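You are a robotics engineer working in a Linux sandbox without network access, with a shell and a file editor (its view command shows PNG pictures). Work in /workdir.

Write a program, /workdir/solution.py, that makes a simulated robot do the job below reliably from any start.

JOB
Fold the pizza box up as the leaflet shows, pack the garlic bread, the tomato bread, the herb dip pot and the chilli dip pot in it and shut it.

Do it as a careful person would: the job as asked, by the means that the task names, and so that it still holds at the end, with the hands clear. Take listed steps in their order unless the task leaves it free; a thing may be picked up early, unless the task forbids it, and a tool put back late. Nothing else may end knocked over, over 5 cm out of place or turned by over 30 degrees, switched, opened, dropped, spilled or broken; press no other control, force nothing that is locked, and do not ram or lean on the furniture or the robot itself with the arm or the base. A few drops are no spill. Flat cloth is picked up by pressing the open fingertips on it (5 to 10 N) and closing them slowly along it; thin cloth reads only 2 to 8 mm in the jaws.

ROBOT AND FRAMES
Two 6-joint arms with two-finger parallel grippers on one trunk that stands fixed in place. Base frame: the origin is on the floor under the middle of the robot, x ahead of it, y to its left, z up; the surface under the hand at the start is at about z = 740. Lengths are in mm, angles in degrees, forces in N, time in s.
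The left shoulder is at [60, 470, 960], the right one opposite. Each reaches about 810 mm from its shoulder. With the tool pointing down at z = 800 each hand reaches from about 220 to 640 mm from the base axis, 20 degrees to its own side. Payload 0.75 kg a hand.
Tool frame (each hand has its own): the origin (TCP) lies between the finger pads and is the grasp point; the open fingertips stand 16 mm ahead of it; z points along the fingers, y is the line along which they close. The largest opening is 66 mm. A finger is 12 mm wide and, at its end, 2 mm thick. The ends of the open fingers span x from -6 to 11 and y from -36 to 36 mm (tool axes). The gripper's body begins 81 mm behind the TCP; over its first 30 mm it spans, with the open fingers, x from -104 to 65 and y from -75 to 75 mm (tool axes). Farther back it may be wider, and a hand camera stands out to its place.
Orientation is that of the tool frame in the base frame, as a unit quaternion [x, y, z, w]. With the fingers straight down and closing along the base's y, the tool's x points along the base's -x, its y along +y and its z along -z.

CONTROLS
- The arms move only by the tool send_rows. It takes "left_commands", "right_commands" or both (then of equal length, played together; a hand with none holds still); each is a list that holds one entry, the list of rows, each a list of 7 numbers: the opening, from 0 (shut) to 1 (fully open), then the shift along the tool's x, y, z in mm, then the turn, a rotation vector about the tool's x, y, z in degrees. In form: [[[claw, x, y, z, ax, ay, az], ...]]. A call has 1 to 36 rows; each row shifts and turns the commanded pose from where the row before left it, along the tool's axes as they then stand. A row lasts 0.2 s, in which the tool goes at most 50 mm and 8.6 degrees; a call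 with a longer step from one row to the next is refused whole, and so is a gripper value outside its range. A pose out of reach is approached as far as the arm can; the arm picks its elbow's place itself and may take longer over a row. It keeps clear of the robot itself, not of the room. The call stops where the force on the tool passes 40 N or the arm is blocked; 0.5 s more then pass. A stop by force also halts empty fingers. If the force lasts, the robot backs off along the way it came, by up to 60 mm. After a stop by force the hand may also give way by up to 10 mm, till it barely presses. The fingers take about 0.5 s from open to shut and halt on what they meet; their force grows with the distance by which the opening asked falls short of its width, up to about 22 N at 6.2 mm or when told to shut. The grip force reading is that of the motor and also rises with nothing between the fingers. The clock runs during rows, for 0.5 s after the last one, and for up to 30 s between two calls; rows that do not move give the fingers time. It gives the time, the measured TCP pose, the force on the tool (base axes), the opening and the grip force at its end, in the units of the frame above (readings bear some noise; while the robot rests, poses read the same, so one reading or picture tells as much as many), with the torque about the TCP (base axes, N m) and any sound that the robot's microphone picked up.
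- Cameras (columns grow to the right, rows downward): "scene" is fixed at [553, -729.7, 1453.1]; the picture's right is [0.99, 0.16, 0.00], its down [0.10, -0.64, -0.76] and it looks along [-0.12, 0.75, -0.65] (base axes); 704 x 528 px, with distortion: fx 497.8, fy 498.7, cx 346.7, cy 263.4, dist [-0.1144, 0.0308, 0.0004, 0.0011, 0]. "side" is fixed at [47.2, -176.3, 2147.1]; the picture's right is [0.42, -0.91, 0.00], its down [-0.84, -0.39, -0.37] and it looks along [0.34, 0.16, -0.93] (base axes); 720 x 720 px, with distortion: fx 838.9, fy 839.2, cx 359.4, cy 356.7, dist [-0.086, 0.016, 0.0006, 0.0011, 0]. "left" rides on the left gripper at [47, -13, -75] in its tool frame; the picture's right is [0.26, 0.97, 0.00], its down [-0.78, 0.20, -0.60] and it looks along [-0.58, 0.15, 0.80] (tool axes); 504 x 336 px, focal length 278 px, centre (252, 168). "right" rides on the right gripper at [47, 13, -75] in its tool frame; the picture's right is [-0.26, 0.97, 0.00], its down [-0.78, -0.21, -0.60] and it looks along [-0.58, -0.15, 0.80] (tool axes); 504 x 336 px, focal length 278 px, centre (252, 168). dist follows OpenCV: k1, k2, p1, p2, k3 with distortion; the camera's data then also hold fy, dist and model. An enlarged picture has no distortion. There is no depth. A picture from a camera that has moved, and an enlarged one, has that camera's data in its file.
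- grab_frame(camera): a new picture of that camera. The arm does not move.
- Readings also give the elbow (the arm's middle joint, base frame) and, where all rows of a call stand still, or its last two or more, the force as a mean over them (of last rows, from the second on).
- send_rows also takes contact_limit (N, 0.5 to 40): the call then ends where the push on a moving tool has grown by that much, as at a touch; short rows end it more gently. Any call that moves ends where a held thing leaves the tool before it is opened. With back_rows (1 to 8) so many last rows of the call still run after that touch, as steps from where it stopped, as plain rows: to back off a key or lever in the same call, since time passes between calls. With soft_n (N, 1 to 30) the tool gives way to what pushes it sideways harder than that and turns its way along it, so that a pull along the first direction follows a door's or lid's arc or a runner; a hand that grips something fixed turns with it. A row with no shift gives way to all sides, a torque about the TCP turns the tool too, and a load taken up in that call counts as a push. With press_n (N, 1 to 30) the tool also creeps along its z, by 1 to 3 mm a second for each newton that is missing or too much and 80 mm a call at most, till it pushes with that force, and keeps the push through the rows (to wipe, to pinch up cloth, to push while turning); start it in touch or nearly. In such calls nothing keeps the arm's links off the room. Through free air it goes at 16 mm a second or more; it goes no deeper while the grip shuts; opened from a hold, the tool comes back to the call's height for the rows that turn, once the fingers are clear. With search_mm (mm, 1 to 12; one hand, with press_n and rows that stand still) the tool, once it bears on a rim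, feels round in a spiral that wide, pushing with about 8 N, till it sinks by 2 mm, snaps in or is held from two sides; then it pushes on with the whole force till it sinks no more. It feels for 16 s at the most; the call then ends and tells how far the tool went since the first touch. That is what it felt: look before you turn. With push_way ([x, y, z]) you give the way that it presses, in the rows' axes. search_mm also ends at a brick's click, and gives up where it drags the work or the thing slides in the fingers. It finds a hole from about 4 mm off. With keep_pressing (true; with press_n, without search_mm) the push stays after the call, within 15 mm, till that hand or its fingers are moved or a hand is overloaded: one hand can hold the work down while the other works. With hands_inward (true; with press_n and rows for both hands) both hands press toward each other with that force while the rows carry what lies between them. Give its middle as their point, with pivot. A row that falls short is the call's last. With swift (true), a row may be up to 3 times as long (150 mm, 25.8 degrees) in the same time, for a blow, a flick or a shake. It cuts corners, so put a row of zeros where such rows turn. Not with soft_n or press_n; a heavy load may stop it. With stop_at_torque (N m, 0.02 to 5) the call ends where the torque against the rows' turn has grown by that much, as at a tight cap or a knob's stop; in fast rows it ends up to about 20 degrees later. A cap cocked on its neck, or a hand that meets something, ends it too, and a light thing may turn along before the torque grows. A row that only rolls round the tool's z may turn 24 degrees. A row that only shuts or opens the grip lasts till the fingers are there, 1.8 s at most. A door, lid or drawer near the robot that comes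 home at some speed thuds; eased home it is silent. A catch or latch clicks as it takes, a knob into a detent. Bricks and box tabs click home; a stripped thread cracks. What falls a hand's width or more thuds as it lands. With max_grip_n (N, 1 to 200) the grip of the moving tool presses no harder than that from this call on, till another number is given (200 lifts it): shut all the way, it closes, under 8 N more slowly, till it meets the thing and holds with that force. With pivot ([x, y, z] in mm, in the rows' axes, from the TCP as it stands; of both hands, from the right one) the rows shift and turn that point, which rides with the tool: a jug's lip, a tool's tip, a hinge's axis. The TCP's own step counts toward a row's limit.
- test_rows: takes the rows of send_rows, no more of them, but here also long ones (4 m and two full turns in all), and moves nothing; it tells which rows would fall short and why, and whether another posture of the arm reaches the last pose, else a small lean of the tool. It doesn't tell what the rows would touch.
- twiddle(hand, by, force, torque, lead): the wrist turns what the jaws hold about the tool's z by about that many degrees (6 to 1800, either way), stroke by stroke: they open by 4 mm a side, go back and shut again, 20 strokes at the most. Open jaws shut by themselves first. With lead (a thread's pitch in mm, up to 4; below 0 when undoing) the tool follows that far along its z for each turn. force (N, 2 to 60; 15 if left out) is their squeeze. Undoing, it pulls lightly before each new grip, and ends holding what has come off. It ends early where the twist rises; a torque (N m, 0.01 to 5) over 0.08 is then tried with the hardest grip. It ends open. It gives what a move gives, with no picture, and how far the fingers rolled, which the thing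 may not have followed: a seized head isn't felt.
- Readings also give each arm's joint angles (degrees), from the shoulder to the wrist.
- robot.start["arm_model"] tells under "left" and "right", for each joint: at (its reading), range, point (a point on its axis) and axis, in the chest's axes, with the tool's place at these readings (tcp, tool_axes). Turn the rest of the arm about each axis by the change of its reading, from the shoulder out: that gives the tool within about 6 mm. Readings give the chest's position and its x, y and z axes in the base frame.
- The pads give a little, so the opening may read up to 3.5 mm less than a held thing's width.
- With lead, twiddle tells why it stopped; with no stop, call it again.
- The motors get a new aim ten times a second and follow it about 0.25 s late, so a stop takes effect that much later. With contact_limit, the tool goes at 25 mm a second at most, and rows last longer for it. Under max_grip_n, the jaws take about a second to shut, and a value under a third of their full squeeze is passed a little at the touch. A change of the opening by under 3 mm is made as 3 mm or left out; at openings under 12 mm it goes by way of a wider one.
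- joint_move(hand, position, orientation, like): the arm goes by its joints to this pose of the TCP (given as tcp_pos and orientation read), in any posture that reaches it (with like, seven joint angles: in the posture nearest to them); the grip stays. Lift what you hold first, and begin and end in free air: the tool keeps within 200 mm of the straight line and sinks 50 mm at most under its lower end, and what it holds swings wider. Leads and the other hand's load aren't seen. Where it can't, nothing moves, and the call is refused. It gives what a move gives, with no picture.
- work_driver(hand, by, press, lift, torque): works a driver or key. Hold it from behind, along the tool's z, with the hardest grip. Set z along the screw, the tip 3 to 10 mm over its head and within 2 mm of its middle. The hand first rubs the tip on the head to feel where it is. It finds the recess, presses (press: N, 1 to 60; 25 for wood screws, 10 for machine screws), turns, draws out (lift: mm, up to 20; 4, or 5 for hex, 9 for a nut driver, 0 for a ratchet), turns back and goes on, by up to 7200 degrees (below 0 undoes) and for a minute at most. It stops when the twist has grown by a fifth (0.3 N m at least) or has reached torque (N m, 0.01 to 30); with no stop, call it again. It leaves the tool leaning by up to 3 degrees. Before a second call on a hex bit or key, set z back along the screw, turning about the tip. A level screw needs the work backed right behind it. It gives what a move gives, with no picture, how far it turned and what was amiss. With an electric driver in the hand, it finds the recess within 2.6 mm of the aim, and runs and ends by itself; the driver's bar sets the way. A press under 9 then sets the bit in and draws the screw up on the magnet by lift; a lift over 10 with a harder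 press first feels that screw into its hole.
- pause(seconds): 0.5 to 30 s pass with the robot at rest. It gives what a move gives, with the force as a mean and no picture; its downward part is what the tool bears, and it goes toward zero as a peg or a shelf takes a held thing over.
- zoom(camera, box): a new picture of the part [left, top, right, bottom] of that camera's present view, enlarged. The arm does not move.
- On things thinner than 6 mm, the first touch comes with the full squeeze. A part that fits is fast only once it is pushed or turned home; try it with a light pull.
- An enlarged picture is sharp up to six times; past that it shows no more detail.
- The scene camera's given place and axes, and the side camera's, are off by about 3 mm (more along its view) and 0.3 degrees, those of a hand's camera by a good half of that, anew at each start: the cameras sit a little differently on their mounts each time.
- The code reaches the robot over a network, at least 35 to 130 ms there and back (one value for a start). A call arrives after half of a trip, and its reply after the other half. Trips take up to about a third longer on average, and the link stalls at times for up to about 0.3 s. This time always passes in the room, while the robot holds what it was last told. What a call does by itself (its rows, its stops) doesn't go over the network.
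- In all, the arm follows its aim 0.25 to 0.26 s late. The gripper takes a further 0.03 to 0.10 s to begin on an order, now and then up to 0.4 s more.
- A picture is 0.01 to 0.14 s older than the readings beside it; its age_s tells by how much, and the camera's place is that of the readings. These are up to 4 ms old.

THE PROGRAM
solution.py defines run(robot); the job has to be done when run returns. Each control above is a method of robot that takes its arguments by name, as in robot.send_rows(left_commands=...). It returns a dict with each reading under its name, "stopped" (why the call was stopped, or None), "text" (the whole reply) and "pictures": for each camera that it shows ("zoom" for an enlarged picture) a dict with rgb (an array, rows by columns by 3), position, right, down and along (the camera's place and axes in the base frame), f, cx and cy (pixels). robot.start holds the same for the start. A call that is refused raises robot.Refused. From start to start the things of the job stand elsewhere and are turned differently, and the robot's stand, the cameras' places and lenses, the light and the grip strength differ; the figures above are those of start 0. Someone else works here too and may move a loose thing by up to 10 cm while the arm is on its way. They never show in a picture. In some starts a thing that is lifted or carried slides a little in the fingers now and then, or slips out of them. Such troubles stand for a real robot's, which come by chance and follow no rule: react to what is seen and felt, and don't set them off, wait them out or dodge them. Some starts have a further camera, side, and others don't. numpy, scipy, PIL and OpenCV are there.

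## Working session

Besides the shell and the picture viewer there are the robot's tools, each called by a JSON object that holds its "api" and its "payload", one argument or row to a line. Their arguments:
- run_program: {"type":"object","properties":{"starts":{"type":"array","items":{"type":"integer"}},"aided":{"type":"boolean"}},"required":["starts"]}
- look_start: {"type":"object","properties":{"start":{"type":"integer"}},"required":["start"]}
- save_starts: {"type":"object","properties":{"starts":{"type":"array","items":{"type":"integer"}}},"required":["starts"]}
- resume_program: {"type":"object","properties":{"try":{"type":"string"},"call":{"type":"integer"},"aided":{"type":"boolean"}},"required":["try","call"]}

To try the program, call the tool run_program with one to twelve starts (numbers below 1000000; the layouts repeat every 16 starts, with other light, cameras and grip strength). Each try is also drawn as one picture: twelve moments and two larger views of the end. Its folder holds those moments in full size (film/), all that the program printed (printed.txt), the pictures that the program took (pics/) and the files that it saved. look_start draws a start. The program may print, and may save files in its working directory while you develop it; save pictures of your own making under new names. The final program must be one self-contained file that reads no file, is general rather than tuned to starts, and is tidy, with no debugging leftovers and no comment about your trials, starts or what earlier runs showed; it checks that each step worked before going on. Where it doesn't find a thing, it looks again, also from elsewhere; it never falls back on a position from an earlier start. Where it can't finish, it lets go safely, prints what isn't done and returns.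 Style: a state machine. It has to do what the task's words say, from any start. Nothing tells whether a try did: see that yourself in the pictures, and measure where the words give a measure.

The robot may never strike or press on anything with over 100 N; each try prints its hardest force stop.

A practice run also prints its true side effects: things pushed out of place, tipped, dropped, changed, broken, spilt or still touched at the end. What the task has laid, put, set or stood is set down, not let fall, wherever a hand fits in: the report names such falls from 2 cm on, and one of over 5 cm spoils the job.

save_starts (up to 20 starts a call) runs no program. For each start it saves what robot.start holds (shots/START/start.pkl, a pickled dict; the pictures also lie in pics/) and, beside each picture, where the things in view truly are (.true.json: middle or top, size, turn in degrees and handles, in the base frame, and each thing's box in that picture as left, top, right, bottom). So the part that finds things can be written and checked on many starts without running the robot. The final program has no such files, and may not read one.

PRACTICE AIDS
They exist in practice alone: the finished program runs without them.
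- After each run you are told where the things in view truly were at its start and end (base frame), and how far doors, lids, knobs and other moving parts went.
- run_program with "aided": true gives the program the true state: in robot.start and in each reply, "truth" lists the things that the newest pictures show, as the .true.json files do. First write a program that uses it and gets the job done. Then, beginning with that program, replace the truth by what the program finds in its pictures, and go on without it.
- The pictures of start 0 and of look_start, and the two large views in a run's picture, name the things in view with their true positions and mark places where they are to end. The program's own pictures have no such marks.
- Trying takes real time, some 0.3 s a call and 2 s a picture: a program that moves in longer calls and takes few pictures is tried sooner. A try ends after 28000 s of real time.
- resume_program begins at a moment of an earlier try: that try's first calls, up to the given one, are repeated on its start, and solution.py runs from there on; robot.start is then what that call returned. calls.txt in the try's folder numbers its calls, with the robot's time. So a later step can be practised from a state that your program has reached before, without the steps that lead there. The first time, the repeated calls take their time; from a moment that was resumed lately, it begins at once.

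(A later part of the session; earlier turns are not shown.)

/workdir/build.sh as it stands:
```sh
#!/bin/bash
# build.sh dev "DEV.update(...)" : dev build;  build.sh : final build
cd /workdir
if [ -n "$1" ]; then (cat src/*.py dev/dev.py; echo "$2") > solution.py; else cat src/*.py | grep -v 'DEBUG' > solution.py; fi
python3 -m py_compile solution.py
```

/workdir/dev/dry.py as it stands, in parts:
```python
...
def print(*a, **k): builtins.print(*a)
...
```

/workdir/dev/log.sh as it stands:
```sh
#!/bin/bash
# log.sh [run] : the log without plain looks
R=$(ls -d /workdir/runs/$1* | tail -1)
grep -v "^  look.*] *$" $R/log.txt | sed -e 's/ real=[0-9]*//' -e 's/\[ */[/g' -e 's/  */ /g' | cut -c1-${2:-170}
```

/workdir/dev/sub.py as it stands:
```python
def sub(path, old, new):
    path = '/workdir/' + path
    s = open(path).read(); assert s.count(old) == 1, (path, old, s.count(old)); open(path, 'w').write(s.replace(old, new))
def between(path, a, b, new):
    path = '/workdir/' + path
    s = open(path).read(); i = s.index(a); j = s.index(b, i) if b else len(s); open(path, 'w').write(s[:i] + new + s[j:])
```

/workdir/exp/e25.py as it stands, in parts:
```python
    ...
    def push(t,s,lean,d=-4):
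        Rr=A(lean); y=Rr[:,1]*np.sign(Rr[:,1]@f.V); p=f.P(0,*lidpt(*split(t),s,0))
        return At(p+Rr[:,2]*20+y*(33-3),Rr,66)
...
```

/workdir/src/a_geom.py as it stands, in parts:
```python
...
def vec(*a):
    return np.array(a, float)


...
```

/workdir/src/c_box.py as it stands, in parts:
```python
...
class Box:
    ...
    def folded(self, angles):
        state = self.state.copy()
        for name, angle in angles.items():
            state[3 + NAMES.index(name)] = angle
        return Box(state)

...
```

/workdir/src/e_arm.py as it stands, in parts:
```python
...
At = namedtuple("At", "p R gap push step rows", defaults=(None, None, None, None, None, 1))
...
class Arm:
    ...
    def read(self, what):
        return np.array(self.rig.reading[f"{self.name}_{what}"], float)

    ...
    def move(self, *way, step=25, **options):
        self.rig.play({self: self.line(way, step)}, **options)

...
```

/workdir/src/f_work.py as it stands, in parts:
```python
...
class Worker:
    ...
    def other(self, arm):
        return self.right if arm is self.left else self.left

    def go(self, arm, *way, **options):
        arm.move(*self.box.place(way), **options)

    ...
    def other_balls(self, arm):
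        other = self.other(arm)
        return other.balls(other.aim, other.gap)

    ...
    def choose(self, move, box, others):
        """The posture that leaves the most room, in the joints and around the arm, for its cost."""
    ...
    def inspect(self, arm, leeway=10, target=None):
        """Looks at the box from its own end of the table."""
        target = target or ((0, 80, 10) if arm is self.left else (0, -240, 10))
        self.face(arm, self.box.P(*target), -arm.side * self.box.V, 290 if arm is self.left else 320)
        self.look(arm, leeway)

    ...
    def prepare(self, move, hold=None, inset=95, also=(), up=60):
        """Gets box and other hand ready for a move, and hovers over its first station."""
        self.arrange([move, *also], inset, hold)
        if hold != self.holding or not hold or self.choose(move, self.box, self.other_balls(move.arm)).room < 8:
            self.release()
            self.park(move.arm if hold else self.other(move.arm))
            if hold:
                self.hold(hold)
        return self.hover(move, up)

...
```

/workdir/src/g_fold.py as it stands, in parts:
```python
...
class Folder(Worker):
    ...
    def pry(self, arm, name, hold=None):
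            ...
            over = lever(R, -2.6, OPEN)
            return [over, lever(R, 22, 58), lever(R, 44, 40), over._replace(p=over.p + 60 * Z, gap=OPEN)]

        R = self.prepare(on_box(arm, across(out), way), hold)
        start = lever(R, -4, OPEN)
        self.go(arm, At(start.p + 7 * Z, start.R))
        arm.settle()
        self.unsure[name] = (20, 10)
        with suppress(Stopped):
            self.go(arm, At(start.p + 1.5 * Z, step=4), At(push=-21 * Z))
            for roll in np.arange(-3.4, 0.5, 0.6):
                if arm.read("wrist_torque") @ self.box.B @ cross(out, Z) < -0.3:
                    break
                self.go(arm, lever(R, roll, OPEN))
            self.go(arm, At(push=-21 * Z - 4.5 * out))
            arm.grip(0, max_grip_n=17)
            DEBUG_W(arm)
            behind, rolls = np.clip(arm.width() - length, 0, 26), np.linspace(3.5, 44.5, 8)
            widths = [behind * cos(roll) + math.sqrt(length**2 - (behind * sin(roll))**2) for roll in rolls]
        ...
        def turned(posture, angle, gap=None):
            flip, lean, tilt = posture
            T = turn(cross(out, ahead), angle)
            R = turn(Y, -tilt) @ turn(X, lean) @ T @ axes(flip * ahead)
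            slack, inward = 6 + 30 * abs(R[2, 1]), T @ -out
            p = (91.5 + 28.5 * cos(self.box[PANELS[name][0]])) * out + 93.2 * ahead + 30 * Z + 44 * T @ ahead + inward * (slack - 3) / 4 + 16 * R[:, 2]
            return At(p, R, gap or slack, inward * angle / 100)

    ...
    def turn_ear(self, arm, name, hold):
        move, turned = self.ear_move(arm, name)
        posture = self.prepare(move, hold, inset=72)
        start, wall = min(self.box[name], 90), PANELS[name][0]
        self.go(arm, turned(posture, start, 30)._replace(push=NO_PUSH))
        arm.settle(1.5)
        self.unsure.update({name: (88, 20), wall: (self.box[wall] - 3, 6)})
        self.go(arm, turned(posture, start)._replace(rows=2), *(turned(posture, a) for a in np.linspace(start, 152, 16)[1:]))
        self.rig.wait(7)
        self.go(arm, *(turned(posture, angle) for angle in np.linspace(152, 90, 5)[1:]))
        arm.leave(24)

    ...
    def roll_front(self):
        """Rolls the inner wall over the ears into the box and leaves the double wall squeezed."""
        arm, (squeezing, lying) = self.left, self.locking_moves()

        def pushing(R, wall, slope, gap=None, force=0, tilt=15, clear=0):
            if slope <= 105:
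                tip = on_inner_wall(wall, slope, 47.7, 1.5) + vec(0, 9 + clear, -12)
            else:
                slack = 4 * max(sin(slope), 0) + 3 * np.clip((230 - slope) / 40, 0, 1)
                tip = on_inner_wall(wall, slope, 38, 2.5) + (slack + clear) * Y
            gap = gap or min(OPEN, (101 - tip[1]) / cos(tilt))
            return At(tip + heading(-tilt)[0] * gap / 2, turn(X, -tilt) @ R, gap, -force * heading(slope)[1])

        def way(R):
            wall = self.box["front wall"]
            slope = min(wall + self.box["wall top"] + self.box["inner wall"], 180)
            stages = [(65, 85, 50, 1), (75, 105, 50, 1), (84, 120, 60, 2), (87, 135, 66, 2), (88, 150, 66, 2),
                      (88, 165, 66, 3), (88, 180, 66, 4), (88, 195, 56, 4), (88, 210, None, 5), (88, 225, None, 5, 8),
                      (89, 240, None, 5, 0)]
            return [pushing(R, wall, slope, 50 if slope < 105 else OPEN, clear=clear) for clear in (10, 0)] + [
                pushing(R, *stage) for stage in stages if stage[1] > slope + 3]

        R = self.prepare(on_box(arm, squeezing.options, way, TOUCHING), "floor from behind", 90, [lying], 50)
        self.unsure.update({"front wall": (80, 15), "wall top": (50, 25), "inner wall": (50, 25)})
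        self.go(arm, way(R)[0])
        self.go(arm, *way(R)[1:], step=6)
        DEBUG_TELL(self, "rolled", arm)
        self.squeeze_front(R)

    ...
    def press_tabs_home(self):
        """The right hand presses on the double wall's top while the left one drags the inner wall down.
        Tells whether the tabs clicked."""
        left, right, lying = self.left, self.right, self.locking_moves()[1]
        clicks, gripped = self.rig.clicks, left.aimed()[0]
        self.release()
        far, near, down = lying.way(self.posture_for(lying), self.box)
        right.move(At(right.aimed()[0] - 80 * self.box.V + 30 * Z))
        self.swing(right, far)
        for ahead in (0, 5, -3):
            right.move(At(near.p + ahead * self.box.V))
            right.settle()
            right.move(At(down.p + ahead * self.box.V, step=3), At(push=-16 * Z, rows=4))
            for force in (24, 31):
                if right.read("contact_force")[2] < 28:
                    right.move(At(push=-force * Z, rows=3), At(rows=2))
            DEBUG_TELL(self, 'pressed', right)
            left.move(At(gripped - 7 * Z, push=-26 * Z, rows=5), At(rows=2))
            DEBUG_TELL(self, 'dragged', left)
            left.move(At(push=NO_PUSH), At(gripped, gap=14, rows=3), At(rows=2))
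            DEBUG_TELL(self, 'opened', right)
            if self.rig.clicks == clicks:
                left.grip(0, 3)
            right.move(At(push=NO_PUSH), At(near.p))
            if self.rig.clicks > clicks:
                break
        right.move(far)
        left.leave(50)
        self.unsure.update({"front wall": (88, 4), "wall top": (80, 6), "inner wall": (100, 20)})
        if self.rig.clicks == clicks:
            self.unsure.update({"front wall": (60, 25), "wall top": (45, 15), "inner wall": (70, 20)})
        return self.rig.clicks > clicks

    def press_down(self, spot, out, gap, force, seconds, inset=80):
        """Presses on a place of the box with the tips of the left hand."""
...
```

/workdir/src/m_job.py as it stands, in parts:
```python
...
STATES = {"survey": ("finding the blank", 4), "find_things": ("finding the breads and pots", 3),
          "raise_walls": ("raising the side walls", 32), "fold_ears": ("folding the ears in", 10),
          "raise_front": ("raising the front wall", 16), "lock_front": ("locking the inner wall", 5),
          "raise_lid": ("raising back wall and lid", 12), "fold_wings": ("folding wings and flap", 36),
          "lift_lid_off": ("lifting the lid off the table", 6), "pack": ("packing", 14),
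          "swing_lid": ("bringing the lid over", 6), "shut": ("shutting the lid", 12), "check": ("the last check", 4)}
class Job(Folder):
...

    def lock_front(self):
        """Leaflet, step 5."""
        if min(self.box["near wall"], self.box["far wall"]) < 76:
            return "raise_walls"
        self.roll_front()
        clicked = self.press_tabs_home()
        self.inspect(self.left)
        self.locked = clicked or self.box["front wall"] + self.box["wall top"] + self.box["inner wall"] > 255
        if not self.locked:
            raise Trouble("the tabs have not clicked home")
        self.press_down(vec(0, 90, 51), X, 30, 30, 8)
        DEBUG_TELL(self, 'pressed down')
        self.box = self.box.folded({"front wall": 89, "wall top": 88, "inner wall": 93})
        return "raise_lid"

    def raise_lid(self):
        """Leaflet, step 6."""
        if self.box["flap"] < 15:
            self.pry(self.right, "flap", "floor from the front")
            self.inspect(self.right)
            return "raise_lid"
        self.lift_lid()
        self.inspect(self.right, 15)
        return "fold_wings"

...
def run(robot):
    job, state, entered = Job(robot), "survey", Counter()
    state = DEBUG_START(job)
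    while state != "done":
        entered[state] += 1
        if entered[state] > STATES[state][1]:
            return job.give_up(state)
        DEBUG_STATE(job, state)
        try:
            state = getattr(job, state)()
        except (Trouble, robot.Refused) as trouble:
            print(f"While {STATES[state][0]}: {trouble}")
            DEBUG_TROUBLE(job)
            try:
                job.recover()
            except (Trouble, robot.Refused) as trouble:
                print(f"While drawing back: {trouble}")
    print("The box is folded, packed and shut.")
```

{"api": "resume_program", "payload": {
  "try": "095_start2",
  "call": 365,
  "aided": true
}}

```text
start 2: the program ran to its end; ended at 882 s after 37 calls; force stops 0; side effects: none; picture: runs/101_start2/film.png
truly, at the start (base frame, mm): pizza box middle [411.0, 154.0, 741.0], turned 159.0 degrees; garlic bread middle [466.0, 466.0, 750.0], turned -105.0 degrees; pizza box inside top [410.0, 153.0, 743.0], turned 159.0 degrees; tomato bread middle [671.0, 419.0, 750.0], turned -102.0 degrees; herb dip pot middle [401.0, -296.0, 751.0], turned -76.0 degrees; chilli dip pot middle [588.0, -284.0, 751.0], turned -108.0 degrees; pizza box wall top middle [463.0, 293.0, 741.0], turned to 0.0 degrees (shut 90.0, open 0.0); pizza box inner wall middle [472.0, 318.0, 741.0], turned to 0.0 degrees (shut 90.0, open 0.0); pizza box front wall middle [453.0, 267.0, 741.0], turned to -0.0 degrees (shut 90.0, open 0.0); pizza box right front ear middle [346.0, 309.0, 741.0], turned to -0.0 degrees (shut 90.0, open 0.0); pizza box lid middle [328.0, -67.0, 741.0], turned to 0.0 degrees (shut 90.0, open 0.0); pizza box left front ear middle [562.0, 228.0, 741.0], turned to -0.0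 degrees (shut 90.0, open 0.0); pizza box back wall middle [369.0, 41.0, 741.0], turned to -0.0 degrees (shut 90.0, open 0.0); pizza box left lid wing middle [426.0, -107.0, 741.0], turned to 0.0 degrees (shut 90.0, open 0.0); pizza box right lid wing middle [228.0, -33.0, 741.0], turned to 0.0 degrees (shut 90.0, open 0.0); pizza box left back ear middle [477.0, 1.0, 741.0], turned to 0.0 degrees (shut 90.0, open 0.0)
truly, at the end (base frame, mm): pizza box middle [382.0, 134.0, 742.0], turned -179.0 degrees; garlic bread middle [466.0, 466.0, 750.0], turned -105.0 degrees; pizza box inside top [382.0, 133.0, 743.0], turned -179.0 degrees; tomato bread middle [671.0, 419.0, 750.0], turned -102.0 degrees; herb dip pot middle [401.0, -296.0, 751.0], turned -76.0 degrees; chilli dip pot middle [588.0, -284.0, 751.0], turned -108.0 degrees; pizza box wall top middle [381.0, 228.0, 790.0], turned to 88.8 degrees (shut 90.0, open 0.0); pizza box inner wall middle [381.0, 224.0, 766.0], turned to 90.4 degrees (shut 90.0, open 0.0); pizza box front wall middle [380.0, 231.0, 766.0], turned to 89.4 degrees (shut 90.0, open 0.0); pizza box right front ear middle [318.0, 227.0, 766.0], turned to 89.6 degrees (shut 90.0, open 0.0); pizza box left side middle [474.0, 136.0, 766.0], turned to 89.2 degrees (shut 90.0, open 0.0); pizza box right side middle [290.0, 133.0, 766.0], turned to 89.2 degrees (shut 90.0, open 0.0); pizza box right back ear middle [319.0, 41.0, 766.0], turned to 91.3 degrees (shut 90.0, open 0.0); pizza box left back ear middle [448.0, 41.0, 766.0], turned to 87.9 degrees (shut 90.0, open 0.0); pump barrel middle [355.0, -492.0, 794.0], turned -90.0 degrees; pump plunger middle [355.0, -438.0, 811.0], turned -90.0 degrees
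truly, parts that move: pizza box wall top turns from 90 (shut) to 0 (open) degrees: 0 at the start, 0 to 90.3 on the way, 88.8 at the end; pizza box inner wall turns from 90 (shut) to 0 (open) degrees: 0 at the start, 0 to 128.4 on the way, 90.4 at the end; pizza box front wall turns from 90 (shut) to 0 (open) degrees: -0 at the start, -0 to 90.5 on the way, 89.4 at the end; pizza box right front ear turns from 90 (shut) to 0 (open) degrees: -0 at the start, -0 to 90.2 on the way, 89.6 at the end; pizza box lid turns from 90 (shut) to 0 (open) degrees: 0 at the start, -0.2 to 0 on the way, -0.2 at the end; pizza box left front ear turns from 90 (shut) to 0 (open) degrees: -0 at the start, -0 to 90.4 on the way, 89.6 at the end; pizza box back wall turns from 90 (shut) to 0 (open) degrees: -0 at the start, -1 to 0.3 on the way, -0.4 at the end; pizza box left lid wing turns from 90 (shut) to 0 (open) degrees: 0 at the start, 0 to 0 on the way, 0 at the end
HALT
```

```bash
cd /workdir; dev/log.sh 101 200 | tail -12
```

```text
371 rolled [381. 135. 1.] nW 88 fW 86 nFE 90 fFE 90 nBE 91 fBE 88 FW 90 WT 22 IW 128 | p[-1.6 88.8 19.6] d[-1.6 3.7 0.2] w31.9 F[-3. 0. 7.]
374 squeezed [381. 135. 1.] nW 89 fW 88 nFE 90 fFE 90 nBE 91 fBE 88 FW 90 WT 60 IW 120 | p[-1.9 95.6 21.6] d[-1.9 2.1 2.6] w8.0 F[-7. 5. 7.]
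 posture right 3 0
385 pressed [383. 133. 1.] nW 89 fW 88 nFE 90 fFE 90 nBE 91 fBE 88 FW 90 WT 61 IW 119 | p[-79.8 103. 58.7] d[0.2 1. 0.7] w0.0 F[-0. -2. 35.]
 >> 386 heard: click, click
387 dragged [383. 133. 1.] nW 89 fW 89 nFE 90 fFE 90 nBE 91 fBE 88 FW 90 WT 82 IW 99 BW -1 | p[1.2 94.2 19.1] d[1.2 0.7 7.1] w8.4 F[-2. 3. 34.]
389 opened [383. 133. 1.] tip 1 nW 89 fW 89 nFE 90 fFE 90 nBE 91 fBE 88 FW 90 WT 83 IW 97 BW -1 | p[-79.8 102.5 56.2] d[0.2 0.5 -1.8] w0.0 F[-2. -5. 35.]
 look 394 l 0.95/128 [382.3 133.5 1.3] err [-0.7 -0.5 0.3] FW 86/89 WT 78/83 IW 130/96
 miss [2.6 1.4 -0.1] F [3.5 -2.7 31.7]
402 pressed down [382. 134. 1.] nW 89 fW 89 nFE 90 fFE 90 nBE 91 fBE 88 FW 89 WT 89 IW 90
== raise_lid @402 t=882
HALT
```

```bash
cd /workdir; cat > /tmp/e.py <<'E'
exec(open('dev/sub.py').read())
sub('src/g_fold.py', "for force in (24, 31):", "for force in (24, 29):")
sub('src/g_fold.py', "push=-26 * Z, rows=5), At(rows=2))", "push=-23 * Z, rows=5), At(rows=2))")
sub('src/g_fold.py', """        self.go(arm, *(turned(posture, angle) for angle in np.linspace(152, 90, 5)[1:]))
""", """        with suppress(Stopped):
            self.go(arm, *(turned(posture, angle) for angle in np.linspace(152, 90, 5)[1:]))
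""")
sub('src/f_work.py', """        if hold != self.holding or not hold or self.choose(move, self.box, self.other_balls(move.arm)).room < 8:
""", """        held = hold and hold == self.holding and self.other(move.arm).push.any()
        if not held or self.choose(move, self.box, self.other_balls(move.arm)).room < 8:
""")
between('src/m_job.py', "    def lock_front(self):", "    def raise_lid(self):", '''    def is_locked(self):
        """Only its tabs keep the front wall upright with the inner wall turned down."""
        return self.box["front wall"] > 78 and self.box["front wall"] + self.box["wall top"] + self.box["inner wall"] > 245

    def lock_front(self):
        """Leaflet, step 5."""
        if not self.is_locked():
            if min(self.box["near wall"], self.box["far wall"]) < 80:
                return "raise_walls"
            self.roll_front()
            self.press_tabs_home()
            self.inspect(self.left)
            return "lock_front"
        self.locked = True
        self.press_down(vec(0, 90, 51), X, 30, 28, 8)
        self.box = self.box.folded({"front wall": 89, "wall top": 88, "inner wall": 92})
        return "raise_lid"

''')
sub('src/m_job.py', '"lock_front": ("locking the inner wall", 5)', '"lock_front": ("locking the inner wall", 9)')
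sub('src/g_fold.py', """        \"\"\"The right hand presses on the double wall's top while the left one drags the inner wall down.
        Tells whether the tabs clicked.\"\"\"""", """        \"\"\"The right hand presses on the double wall's top while the left one drags the inner wall down.\"\"\"""")
sub('src/g_fold.py', """        self.unsure.update({"front wall": (88, 4), "wall top": (80, 6), "inner wall": (100, 20)})
        if self.rig.clicks == clicks:
            self.unsure.update({"front wall": (60, 25), "wall top": (45, 15), "inner wall": (70, 20)})
        return self.rig.clicks > clicks
""", """        if self.rig.clicks > clicks:
            self.unsure.update({"front wall": (88, 4), "wall top": (82, 4), "inner wall": (98, 6)})
""")
sub('src/g_fold.py', """self.unsure.update({"front wall": (80, 15), "wall top": (50, 25), "inner wall": (50, 25)})""",
 """self.unsure.update({"front wall": (65, 25), "wall top": (55, 20), "inner wall": (65, 30)})""")
sub('src/m_job.py', """        except (Trouble, robot.Refused) as trouble:
            print(f"While {STATES""", """        except (Trouble, robot.Refused, ValueError) as trouble:
            print(f"While {STATES""")
sub('src/m_job.py', """            except (Trouble, robot.Refused) as trouble:
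                print(f"While drawing""", """            except (Trouble, robot.Refused, ValueError) as trouble:
                print(f"While drawing""")
E
python3 /tmp/e.py; sed -i 's/^Folder.press_tabs_home = .*/Folder.press_tabs_home = lambda self: _tabs(self) or self.unsure.update({"front wall": (88, 4), "wall top": (82, 4), "inner wall": (98, 6)})/' dev/dry.py; python3 dev/dry.py 095_start4 308 2>&1 | grep -v "^==" | cut -c1-150; ./build.sh dev "DEV.update(max_trouble=4)"
```

```text
resume 095_start4 308
   pinch the inner wall 8
   posture right 10 0
slide [376.6  78.4   0.1] to [375. 125.   0.]
   pinch the front wall 8
   pinch the flap 8
   pinch the flap 8
   posture right 9 5
slide [375. 125.   0.] to [395.  95.   0.]
   pinch the front wall 8
   posture right 9 5
slide [395.  95.   0.] to [375.  50.   0.]
   pinch the front wall 8
slide [375.  50.   0.] to [375. 215.   0.]
   pinch the front wall 8
   pinch the front wall 8
The box is folded, packed and shut.
```

{"api": "run_program", "payload": {
  "starts": [1,3,5,7,8,9,10,11,12,13,14,15],
  "aided": true
}}

```text
start 1: the program ran to its end; ended at 414 s after 192 calls; force stops 0; side effects: pizza lid is still touched; pizza flap is still touched; pizza right dust is still touched; pizza left side is still touched; picture: runs/102_start1/film.png
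truly, at the start (base frame, mm): pizza box middle [366.0, 99.0, 741.0], turned 173.0 degrees; garlic bread middle [299.0, 477.0, 750.0], turned -86.0 degrees; pizza box inside top [366.0, 98.0, 743.0], turned 173.0 degrees; tomato bread middle [551.0, 505.0, 750.0], turned -66.0 degrees; herb dip pot middle [448.0, -315.0, 751.0], turned -81.0 degrees; chilli dip pot middle [648.0, -183.0, 751.0], turned -80.0 degrees; pizza box lid middle [337.0, -135.0, 741.0], turned to 0.0 degrees (shut 90.0, open 0.0); pizza box back wall middle [351.0, -20.0, 741.0], turned to -0.0 degrees (shut 90.0, open 0.0); pizza box right lid wing middle [232.0, -125.0, 741.0], turned to 0.0 degrees (shut 90.0, open 0.0); pizza box left lid wing middle [442.0, -151.0, 741.0], turned to 0.0 degrees (shut 90.0, open 0.0); pizza box right back ear middle [237.0, -6.0, 741.0], turned to 0.0 degrees (shut 90.0, open 0.0); pizza box left back ear middle [466.0, -34.0, 741.0], turned to 0.0 degrees (shut 90.0, open 0.0); pizza box inner wall middle [387.0, 273.0, 741.0], turned to 0.0 degrees (shut 90.0, open 0.0); pizza box lid flap middle [324.0, -245.0, 741.0], turned to 0.0 degrees (shut 90.0, open 0.0); pizza box wall top middle [384.0, 247.0, 741.0], turned to -0.0 degrees (shut 90.0, open 0.0); pizza box front wall middle [380.0, 219.0, 741.0], turned to -0.0 degrees (shut 90.0, open 0.0)
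truly, at the end (base frame, mm): pizza box middle [327.0, 60.0, 805.0], turned 50.0 degrees; garlic bread middle [299.0, 477.0, 750.0], turned -86.0 degrees; pizza box inside top [327.0, 61.0, 807.0], turned 50.0 degrees; tomato bread middle [551.0, 505.0, 750.0], turned -66.0 degrees; herb dip pot middle [448.0, -315.0, 751.0], turned -81.0 degrees; chilli dip pot middle [648.0, -183.0, 751.0], turned -80.0 degrees; pump barrel middle [355.0, -492.0, 794.0], turned -90.0 degrees; pump plunger middle [355.0, -438.0, 811.0], turned -90.0 degrees; pump barrel middle [355.0, -382.0, 794.0], turned -90.0 degrees; pump plunger middle [355.0, -548.0, 811.0], turned -90.0 degrees; pizza box right lid wing middle [217.0, 292.0, 835.0], turned to 0.0 degrees (shut 90.0, open 0.0); pizza box right back ear middle [315.0, 221.0, 845.0], turned to -1.4 degrees (shut 90.0, open 0.0); sauce jar middle [520.0, -545.0, 780.0], turned -93.0 degrees; pizza box lid middle [151.0, 209.0, 835.0], turned to 2.2 degrees (shut 90.0, open 0.0); pump lid middle [511.0, -416.0, 768.0], turned -86.0 degrees; pizza box lid flap middle [66.0, 280.0, 835.0], turned to 1.1 degrees (shut 90.0, open 0.0)
truly, parts that move: pizza box lid turns from 90 (shut) to 0 (open) degrees: 0 at the start, -8.3 to 3.2 on the way, 2.2 at the end; pizza box back wall turns from 90 (shut) to 0 (open) degrees: -0 at the start, -127.3 to 0.1 on the way, -22.2 at the end; pizza box right lid wing turns from 90 (shut) to 0 (open) degrees: 0 at the start, -0.8 to 1 on the way, 0 at the end; pizza box left lid wing turns from 90 (shut) to 0 (open) degrees: 0 at the start, 0 to 0.3 on the way, 0.2 at the end; pizza box right back ear turns from 90 (shut) to 0 (open) degrees: 0 at the start, -4.1 to 0.1 on the way, -1.4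 at the end; pizza box left back ear turns from 90 (shut) to 0 (open) degrees: 0 at the start, 0 to 0.3 on the way, 0.3 at the end; pizza box inner wall turns from 90 (shut) to 0 (open) degrees: 0 at the start, 0 to 0.8 on the way, 0.8 at the end; pizza box lid flap turns from 90 (shut) to 0 (open) degrees: 0 at the start, 0 to 1.2 on the way, 1.1 at the end
While raising the side walls: the box does not look as expected
While raising the side walls: the box does not look as expected
While raising the side walls: the left arm has no room for its move
While raising the side walls: the left arm has no room for its move
While raising the side walls: the left arm has no room for its move
HALT

start 3: the program ran to its end; ended at 1138 s after 529 calls; force stops 1, the hardest at 44 N; side effects: pizza inner is still touched; pizza right side is still touched; picture: runs/102_start3/film.png
truly, at the start (base frame, mm): pizza box middle [485.0, 182.0, 741.0], turned -176.0 degrees; garlic bread middle [350.0, 481.0, 750.0], turned -114.0 degrees; pizza box inside top [486.0, 181.0, 743.0], turned -176.0 degrees; tomato bread middle [637.0, 473.0, 750.0], turned -93.0 degrees; herb dip pot middle [395.0, -296.0, 751.0], turned -83.0 degrees; chilli dip pot middle [642.0, -185.0, 751.0], turned -112.0 degrees; pizza box right lid wing middle [396.0, -64.0, 741.0], turned to 0.0 degrees (shut 90.0, open 0.0); pizza box right back ear middle [378.0, 54.0, 741.0], turned to 0.0 degrees (shut 90.0, open 0.0); pizza box lid middle [502.0, -54.0, 741.0], turned to 0.0 degrees (shut 90.0, open 0.0); pizza box lid flap middle [509.0, -164.0, 741.0], turned to 0.0 degrees (shut 90.0, open 0.0); pizza box back wall middle [494.0, 62.0, 741.0], turned to -0.0 degrees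 (shut 90.0, open 0.0); pizza box right front ear middle [362.0, 296.0, 741.0], turned to -0.0 degrees (shut 90.0, open 0.0); pizza box right side middle [370.0, 174.0, 741.0], turned to 0.0 degrees (shut 90.0, open 0.0); pizza box left lid wing middle [607.0, -49.0, 741.0], turned to 0.0 degrees (shut 90.0, open 0.0); pizza box front wall middle [477.0, 303.0, 741.0], turned to -0.0 degrees (shut 90.0, open 0.0); pizza box wall top middle [475.0, 330.0, 741.0], turned to -0.0 degrees (shut 90.0, open 0.0)
truly, at the end (base frame, mm): pizza box middle [449.0, 14.0, 742.0], turned 170.0 degrees; garlic bread middle [350.0, 481.0, 750.0], turned -114.0 degrees; pizza box inside top [449.0, 13.0, 743.0], turned 170.0 degrees; tomato bread middle [637.0, 473.0, 750.0], turned -93.0 degrees; herb dip pot middle [440.0, -331.0, 754.0], turned -75.0 degrees; chilli dip pot middle [642.0, -185.0, 751.0], turned -112.0 degrees; pizza box inner wall middle [473.0, 151.0, 771.0], turned to -30.7 degrees (shut 90.0, open 0.0); pizza box right front ear middle [353.0, 129.0, 771.0], turned to 84.0 degrees (shut 90.0, open 0.0); pizza box wall top middle [474.0, 155.0, 744.0], turned to 126.1 degrees (shut 90.0, open 0.0); pizza box front wall middle [470.0, 133.0, 741.0], turned to -0.1 degrees (shut 90.0, open 0.0); pizza box right side middle [335.0, 35.0, 742.0], turned to 2.2 degrees (shut 90.0, open 0.0); pizza box left front ear middle [529.0, 95.0, 768.0], turned to 90.7 degrees (shut 90.0, open 0.0); pizza box right back ear middle [320.0, -57.0, 769.0], turned to 90.1 degrees (shut 90.0, open 0.0); pizza box left side middle [541.0, -2.0, 766.0], turned to 84.9 degrees (shut 90.0, open 0.0); pizza box back wall middle [428.0, -104.0, 742.0], turned to -0.0 degrees (shut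 90.0, open 0.0); pizza box left back ear middle [498.0, -89.0, 768.0], turned to 88.8 degrees (shut 90.0, open 0.0)
truly, parts that move: pizza box right lid wing turns from 90 (shut) to 0 (open) degrees: 0 at the start, 0 to 1.4 on the way, 1.4 at the end; pizza box right back ear turns from 90 (shut) to 0 (open) degrees: 0 at the start, -45.7 to 153.7 on the way, 90.1 at the end; pizza box lid turns from 90 (shut) to 0 (open) degrees: 0 at the start, -0.7 to 0.2 on the way, -0.1 at the end; pizza box lid flap turns from 90 (shut) to 0 (open) degrees: 0 at the start, 0 to 0.5 on the way, 0.4 at the end; pizza box back wall turns from 90 (shut) to 0 (open) degrees: -0 at the start, -0.3 to 1.1 on the way, -0 at the end; pizza box right front ear turns from 90 (shut) to 0 (open) degrees: -0 at the start, -45.7 to 154 on the way, 84 at the end; pizza box right side turns from 90 (shut) to 0 (open) degrees: 0 at the start, -0.1 to 151 on the way, 2.2 at the end; pizza box left lid wing turns from 90 (shut) to 0 (open) degrees: 0 at the start, 0 to 0.6 on the way, 0.5 at the end
While locking the inner wall: right hand out of reach, approached as far as the arm can: row 9 (row 9: the arm would meet the robot's body; short by 6.0 mm and 1.0 degrees)
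While locking the inner wall: the inner wall has not gone in
While locking the inner wall: the inner wall has not gone in
While drawing back: stopped in row 5 (left hand): the held thing left the tool; the commanded pose is now the measured one
While locking the inner wall: the inner wall has not gone in
While drawing back: stopped in row 5 (left hand): the held thing left the tool; the commanded pose is now the measured one
While locking the inner wall: stopped in row 6 (left hand): the force on the tool passed its limit at 44 N (the readings are from after the stop); the commanded pose is now the measured one
HALT

start 5: the program ran to its end; ended at 434 s after 204 calls; force stops 2, the hardest at 41 N; side effects: pizza is still touched; pizza front is still touched; pizza roll is still touched; picture: runs/102_start5/film.png
truly, at the start (base frame, mm): pizza box middle [481.0, 116.0, 741.0], turned -179.0 degrees; garlic bread middle [457.0, 434.0, 750.0], turned -86.0 degrees; pizza box inside top [481.0, 114.0, 743.0], turned -179.0 degrees; tomato bread middle [592.0, 399.0, 750.0], turned -94.0 degrees; herb dip pot middle [540.0, -309.0, 751.0], turned -72.0 degrees; chilli dip pot middle [693.0, -250.0, 751.0], turned -72.0 degrees; pizza box right back ear middle [368.0, -7.0, 741.0], turned to 0.0 degrees (shut 90.0, open 0.0); pizza box right lid wing middle [380.0, -126.0, 741.0], turned to 0.0 degrees (shut 90.0, open 0.0); pizza box back wall middle [483.0, -5.0, 741.0], turned to -0.0 degrees (shut 90.0, open 0.0); pizza box lid middle [486.0, -120.0, 741.0], turned to 0.0 degrees (shut 90.0, open 0.0); pizza box right front ear middle [363.0, 236.0, 741.0], turned to -0.0 degrees (shut 90.0, open 0.0); pizza box right side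 middle [365.0, 114.0, 741.0], turned to 0.0 degrees (shut 90.0, open 0.0); pizza box front wall middle [479.0, 237.0, 741.0], turned to -0.0 degrees (shut 90.0, open 0.0); pizza box wall top middle [478.0, 264.0, 741.0], turned to -0.0 degrees (shut 90.0, open 0.0); pizza box inner wall middle [478.0, 291.0, 741.0], turned to 0.0 degrees (shut 90.0, open 0.0); pizza box lid flap middle [488.0, -231.0, 741.0], turned to 0.0 degrees (shut 90.0, open 0.0)
truly, at the end (base frame, mm): pizza box middle [227.0, 89.0, 798.0], turned -177.0 degrees; garlic bread middle [457.0, 434.0, 750.0], turned -86.0 degrees; pizza box inside top [228.0, 87.0, 799.0], turned -177.0 degrees; tomato bread middle [592.0, 399.0, 750.0], turned -94.0 degrees; herb dip pot middle [540.0, -309.0, 751.0], turned -72.0 degrees; chilli dip pot middle [693.0, -250.0, 751.0], turned -72.0 degrees; pizza box right side middle [168.0, 85.0, 872.0], turned to 89.6 degrees (shut 90.0, open 0.0); pizza box front wall middle [221.0, 209.0, 800.0], turned to 2.1 degrees (shut 90.0, open 0.0); pizza box wall top middle [221.0, 237.0, 800.0], turned to 1.2 degrees (shut 90.0, open 0.0); pizza box right front ear middle [151.0, 204.0, 880.0], turned to -25.7 degrees (shut 90.0, open 0.0); pizza box left side middle [325.0, 94.0, 743.0], turned to 34.1 degrees (shut 90.0, open 0.0); pizza box inner wall middle [220.0, 264.0, 802.0], turned to 1.2 degrees (shut 90.0, open 0.0); pizza box left front ear middle [318.0, 216.0, 744.0], turned to 0.0 degrees (shut 90.0, open 0.0); pizza box back wall middle [234.0, -32.0, 798.0], turned to 2.6 degrees (shut 90.0, open 0.0); pizza box right back ear middle [165.0, -33.0, 878.0], turned to -24.1 degrees (shut 90.0, open 0.0); pizza box left back ear middle [331.0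, -26.0, 743.0], turned to 1.1 degrees (shut 90.0, open 0.0)
truly, parts that move: pizza box right back ear turns from 90 (shut) to 0 (open) degrees: 0 at the start, -47.3 to 0.4 on the way, -24.1 at the end; pizza box right lid wing turns from 90 (shut) to 0 (open) degrees: 0 at the start, 0 to 0.3 on the way, 0.2 at the end; pizza box back wall turns from 90 (shut) to 0 (open) degrees: -0 at the start, -1.7 to 12.2 on the way, 2.6 at the end; pizza box lid turns from 90 (shut) to 0 (open) degrees: 0 at the start, -0.1 to 3 on the way, 1.5 at the end; pizza box right front ear turns from 90 (shut) to 0 (open) degrees: -0 at the start, -50.5 to -0 on the way, -25.7 at the end; pizza box right side turns from 90 (shut) to 0 (open) degrees: 0 at the start, 0 to 152.2 on the way, 89.6 at the end; pizza box front wall turns from 90 (shut) to 0 (open) degrees: -0 at the start, -0 to 7.9 on the way, 2.1 at the end; pizza box wall top turns from 90 (shut) to 0 (open) degrees: -0 at the start, -0.1 to 1.4 on the way, 1.2 at the end
While raising the side walls: stopped in row 1 (left hand): the force on the tool passed its limit at 40 N (the readings are from after the stop); the commanded pose is now the measured one
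While raising the side walls: the box does not look as expected
While raising the side walls: stopped in row 11 (right hand): the force on the tool passed its limit at 41 N (the readings are from after the stop); the commanded pose is now the measured one
While raising the side walls: the left arm has no room for its move
While raising the side walls: the box does not look as expected
HALT

start 7: the program ran to its end; ended at 1264 s after 567 calls; force stops 1, the hardest at 40 N; side effects: none; picture: runs/102_start7/film.png
truly, at the start (base frame, mm): pizza box middle [488.0, 145.0, 741.0], turned 171.0 degrees; garlic bread middle [342.0, 406.0, 750.0], turned -54.0 degrees; pizza box inside top [488.0, 144.0, 743.0], turned 171.0 degrees; tomato bread middle [632.0, 476.0, 750.0], turned -93.0 degrees; herb dip pot middle [453.0, -300.0, 751.0], turned -60.0 degrees; chilli dip pot middle [591.0, -276.0, 751.0], turned -118.0 degrees; pizza box right front ear middle [394.0, 285.0, 741.0], turned to -0.0 degrees (shut 90.0, open 0.0); pizza box right side middle [374.0, 164.0, 741.0], turned to 0.0 degrees (shut 90.0, open 0.0); pizza box front wall middle [508.0, 265.0, 741.0], turned to -0.0 degrees (shut 90.0, open 0.0); pizza box wall top middle [512.0, 292.0, 741.0], turned to -0.0 degrees (shut 90.0, open 0.0); pizza box inner wall middle [517.0, 318.0, 741.0], turned to 0.0 degrees (shut 90.0, open 0.0); pizza box right lid wing middle [345.0, -74.0, 741.0], turned to 0.0 degrees (shut 90.0, open 0.0); pizza box right back ear middle [355.0, 45.0, 741.0], turned to 0.0 degrees (shut 90.0, open 0.0); pizza box lid middle [450.0, -88.0, 741.0], turned to 0.0 degrees (shut 90.0, open 0.0); pizza box back wall middle [469.0, 26.0, 741.0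], turned to -0.0 degrees (shut 90.0, open 0.0); pizza box left front ear middle [622.0, 248.0, 741.0], turned to -0.0 degrees (shut 90.0, open 0.0)
truly, at the end (base frame, mm): pizza box middle [421.0, 127.0, 741.0], turned -179.0 degrees; garlic bread middle [342.0, 406.0, 750.0], turned -54.0 degrees; pizza box inside top [421.0, 126.0, 743.0], turned -179.0 degrees; tomato bread middle [632.0, 476.0, 750.0], turned -93.0 degrees; herb dip pot middle [453.0, -300.0, 751.0], turned -60.0 degrees; chilli dip pot middle [591.0, -276.0, 751.0], turned -118.0 degrees; pizza box lid flap middle [429.0, -205.0, 766.0], turned to 74.4 degrees (shut 90.0, open 0.0); pump barrel middle [355.0, -382.0, 794.0], turned -90.0 degrees; pizza box right lid wing middle [343.0, -114.0, 764.0], turned to 100.9 degrees (shut 90.0, open 0.0); pizza box lid middle [427.0, -109.0, 745.0], turned to -1.3 degrees (shut 90.0, open 0.0); pizza box left lid wing middle [509.0, -110.0, 763.0], turned to 102.6 degrees (shut 90.0, open 0.0); pump plunger middle [355.0, -438.0, 811.0], turned -90.0 degrees; pump lid middle [511.0, -416.0, 768.0], turned -86.0 degrees; pump barrel middle [355.0, -492.0, 794.0], turned -90.0 degrees; pizza box back wall middle [424.0, 7.0, 742.0], turned to 2.3 degrees (shut 90.0, open 0.0); pizza box right back ear middle [358.0, 33.0, 766.0], turned to 90.7 degrees (shut 90.0, open 0.0)
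truly, parts that move: pizza box right front ear turns from 90 (shut) to 0 (open) degrees: -0 at the start, -44 to 152.2 on the way, 89.6 at the end; pizza box right side turns from 90 (shut) to 0 (open) degrees: 0 at the start, 0 to 150.6 on the way, 89.6 at the end; pizza box front wall turns from 90 (shut) to 0 (open) degrees: -0 at the start, -0.1 to 90.5 on the way, 89.4 at the end; pizza box wall top turns from 90 (shut) to 0 (open) degrees: -0 at the start, -0.1 to 97.5 on the way, 91.9 at the end; pizza box inner wall turns from 90 (shut) to 0 (open) degrees: 0 at the start, -4 to 108 on the way, 87.2 at the end; pizza box right lid wing turns from 90 (shut) to 0 (open) degrees: 0 at the start, 0 to 169.6 on the way, 100.9 at the end; pizza box right back ear turns from 90 (shut) to 0 (open) degrees: 0 at the start, -44 to 154.5 on the way, 90.7 at the end; pizza box lid turns from 90 (shut) to 0 (open) degrees: 0 at the start, -1.9 to 4.4 on the way, -1.3 at the end
While locking the inner wall: the box does not look as expected
While lifting the lid off the table: there is no place for the box that suits the next move
While lifting the lid off the table: there is no place for the box that suits the next move
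While lifting the lid off the table: there is no place for the box that suits the next move
While lifting the lid off the table: there is no place for the box that suits the next move
HALT

start 8: the program ran to its end; ended at 419 s after 200 calls; force stops 2, the hardest at 56 N; side effects: pizza is still touched; pizza front is still touched; pizza back is still touched; picture: runs/102_start8/film.png
truly, at the start (base frame, mm): pizza box middle [446.0, 170.0, 741.0], turned -176.0 degrees; garlic bread middle [613.0, 402.0, 750.0], turned -90.0 degrees; pizza box inside top [446.0, 169.0, 743.0], turned -176.0 degrees; tomato bread middle [649.0, 506.0, 750.0], turned -90.0 degrees; herb dip pot middle [519.0, -301.0, 751.0], turned -71.0 degrees; chilli dip pot middle [684.0, -240.0, 751.0], turned -134.0 degrees; pizza box front wall middle [437.0, 291.0, 741.0], turned to -0.0 degrees (shut 90.0, open 0.0); pizza box right front ear middle [321.0, 284.0, 741.0], turned to -0.0 degrees (shut 90.0, open 0.0); pizza box wall top middle [434.0, 318.0, 741.0], turned to -0.0 degrees (shut 90.0, open 0.0); pizza box right side middle [330.0, 162.0, 741.0], turned to 0.0 degrees (shut 90.0, open 0.0); pizza box inner wall middle [432.0, 345.0, 741.0], turned to 0.0 degrees (shut 90.0, open 0.0); pizza box left front ear middle [552.0, 301.0, 741.0], turned to -0.0 degrees (shut 90.0, open 0.0); pizza box right lid wing middle [358.0, -76.0, 741.0], turned to 0.0 degrees (shut 90.0, open 0.0); pizza box left side middle [561.0, 179.0, 741.0], turned to 0.0 degrees (shut 90.0, open 0.0); pizza box right back ear middle [340.0, 42.0, 741.0], turned to 0.0 degrees (shut 90.0, open 0.0); pizza box back wall middle [455.0, 50.0, 741.0], turned to -0.0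 degrees (shut 90.0, open 0.0)
truly, at the end (base frame, mm): pizza box middle [230.0, 131.0, 796.0], turned -180.0 degrees; garlic bread middle [613.0, 402.0, 750.0], turned -90.0 degrees; pizza box inside top [231.0, 130.0, 797.0], turned -180.0 degrees; tomato bread middle [649.0, 506.0, 750.0], turned -90.0 degrees; herb dip pot middle [519.0, -301.0, 751.0], turned -71.0 degrees; chilli dip pot middle [684.0, -240.0, 751.0], turned -134.0 degrees; pizza box right side middle [167.0, 131.0, 869.0], turned to 86.8 degrees (shut 90.0, open 0.0); pizza box front wall middle [230.0, 252.0, 797.0], turned to 1.2 degrees (shut 90.0, open 0.0); pizza box wall top middle [231.0, 280.0, 797.0], turned to 0.3 degrees (shut 90.0, open 0.0); pizza box right front ear middle [161.0, 253.0, 872.0], turned to -14.3 degrees (shut 90.0, open 0.0); pizza box left side middle [330.0, 132.0, 743.0], turned to 30.8 degrees (shut 90.0, open 0.0); pizza box inner wall middle [231.0, 306.0, 798.0], turned to 0.2 degrees (shut 90.0, open 0.0); pizza box back wall middle [231.0, 11.0, 797.0], turned to 1.0 degrees (shut 90.0, open 0.0); pizza box left front ear middle [330.0, 254.0, 744.0], turned to 1.3 degrees (shut 90.0, open 0.0); pizza box right back ear middle [162.0, 12.0, 872.0], turned to -14.3 degrees (shut 90.0, open 0.0); pizza box left back ear middle [330.0, 11.0, 743.0], turned to 1.0 degrees (shut 90.0, open 0.0)
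truly, parts that move: pizza box front wall turns from 90 (shut) to 0 (open) degrees: -0 at the start, -0 to 2.6 on the way, 1.2 at the end; pizza box right front ear turns from 90 (shut) to 0 (open) degrees: -0 at the start, -32.1 to 0.1 on the way, -14.3 at the end; pizza box wall top turns from 90 (shut) to 0 (open) degrees: -0 at the start, -0 to 0.3 on the way, 0.3 at the end; pizza box right side turns from 90 (shut) to 0 (open) degrees: 0 at the start, 0 to 147.7 on the way, 86.8 at the end; pizza box inner wall turns from 90 (shut) to 0 (open) degrees: 0 at the start, 0 to 0.3 on the way, 0.2 at the end; pizza box left front ear turns from 90 (shut) to 0 (open) degrees: -0 at the start, -0.5 to 1.3 on the way, 1.3 at the end; pizza box right lid wing turns from 90 (shut) to 0 (open) degrees: 0 at the start, 0 to 0.2 on the way, 0.1 at the end; pizza box left side turns from 90 (shut) to 0 (open) degrees: 0 at the start, 0 to 51.5 on the way, 30.8 at the end
While raising the side walls: the box does not look as expected
While raising the side walls: stopped in row 9 (left hand): the force on the tool passed its limit at 41 N (the readings are from after the stop); the commanded pose is now the measured one
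While raising the side walls: the box does not look as expected
While raising the side walls: the box does not look as expected
While raising the side walls: stopped in row 3 (left hand): the force on the tool passed its limit at 56 N (the readings are from after the stop); the commanded pose is now the measured one
HALT

start 9: the program ran to its end; ended at 280 s after 138 calls; force stops 0; side effects: none; picture: runs/102_start9/film.png
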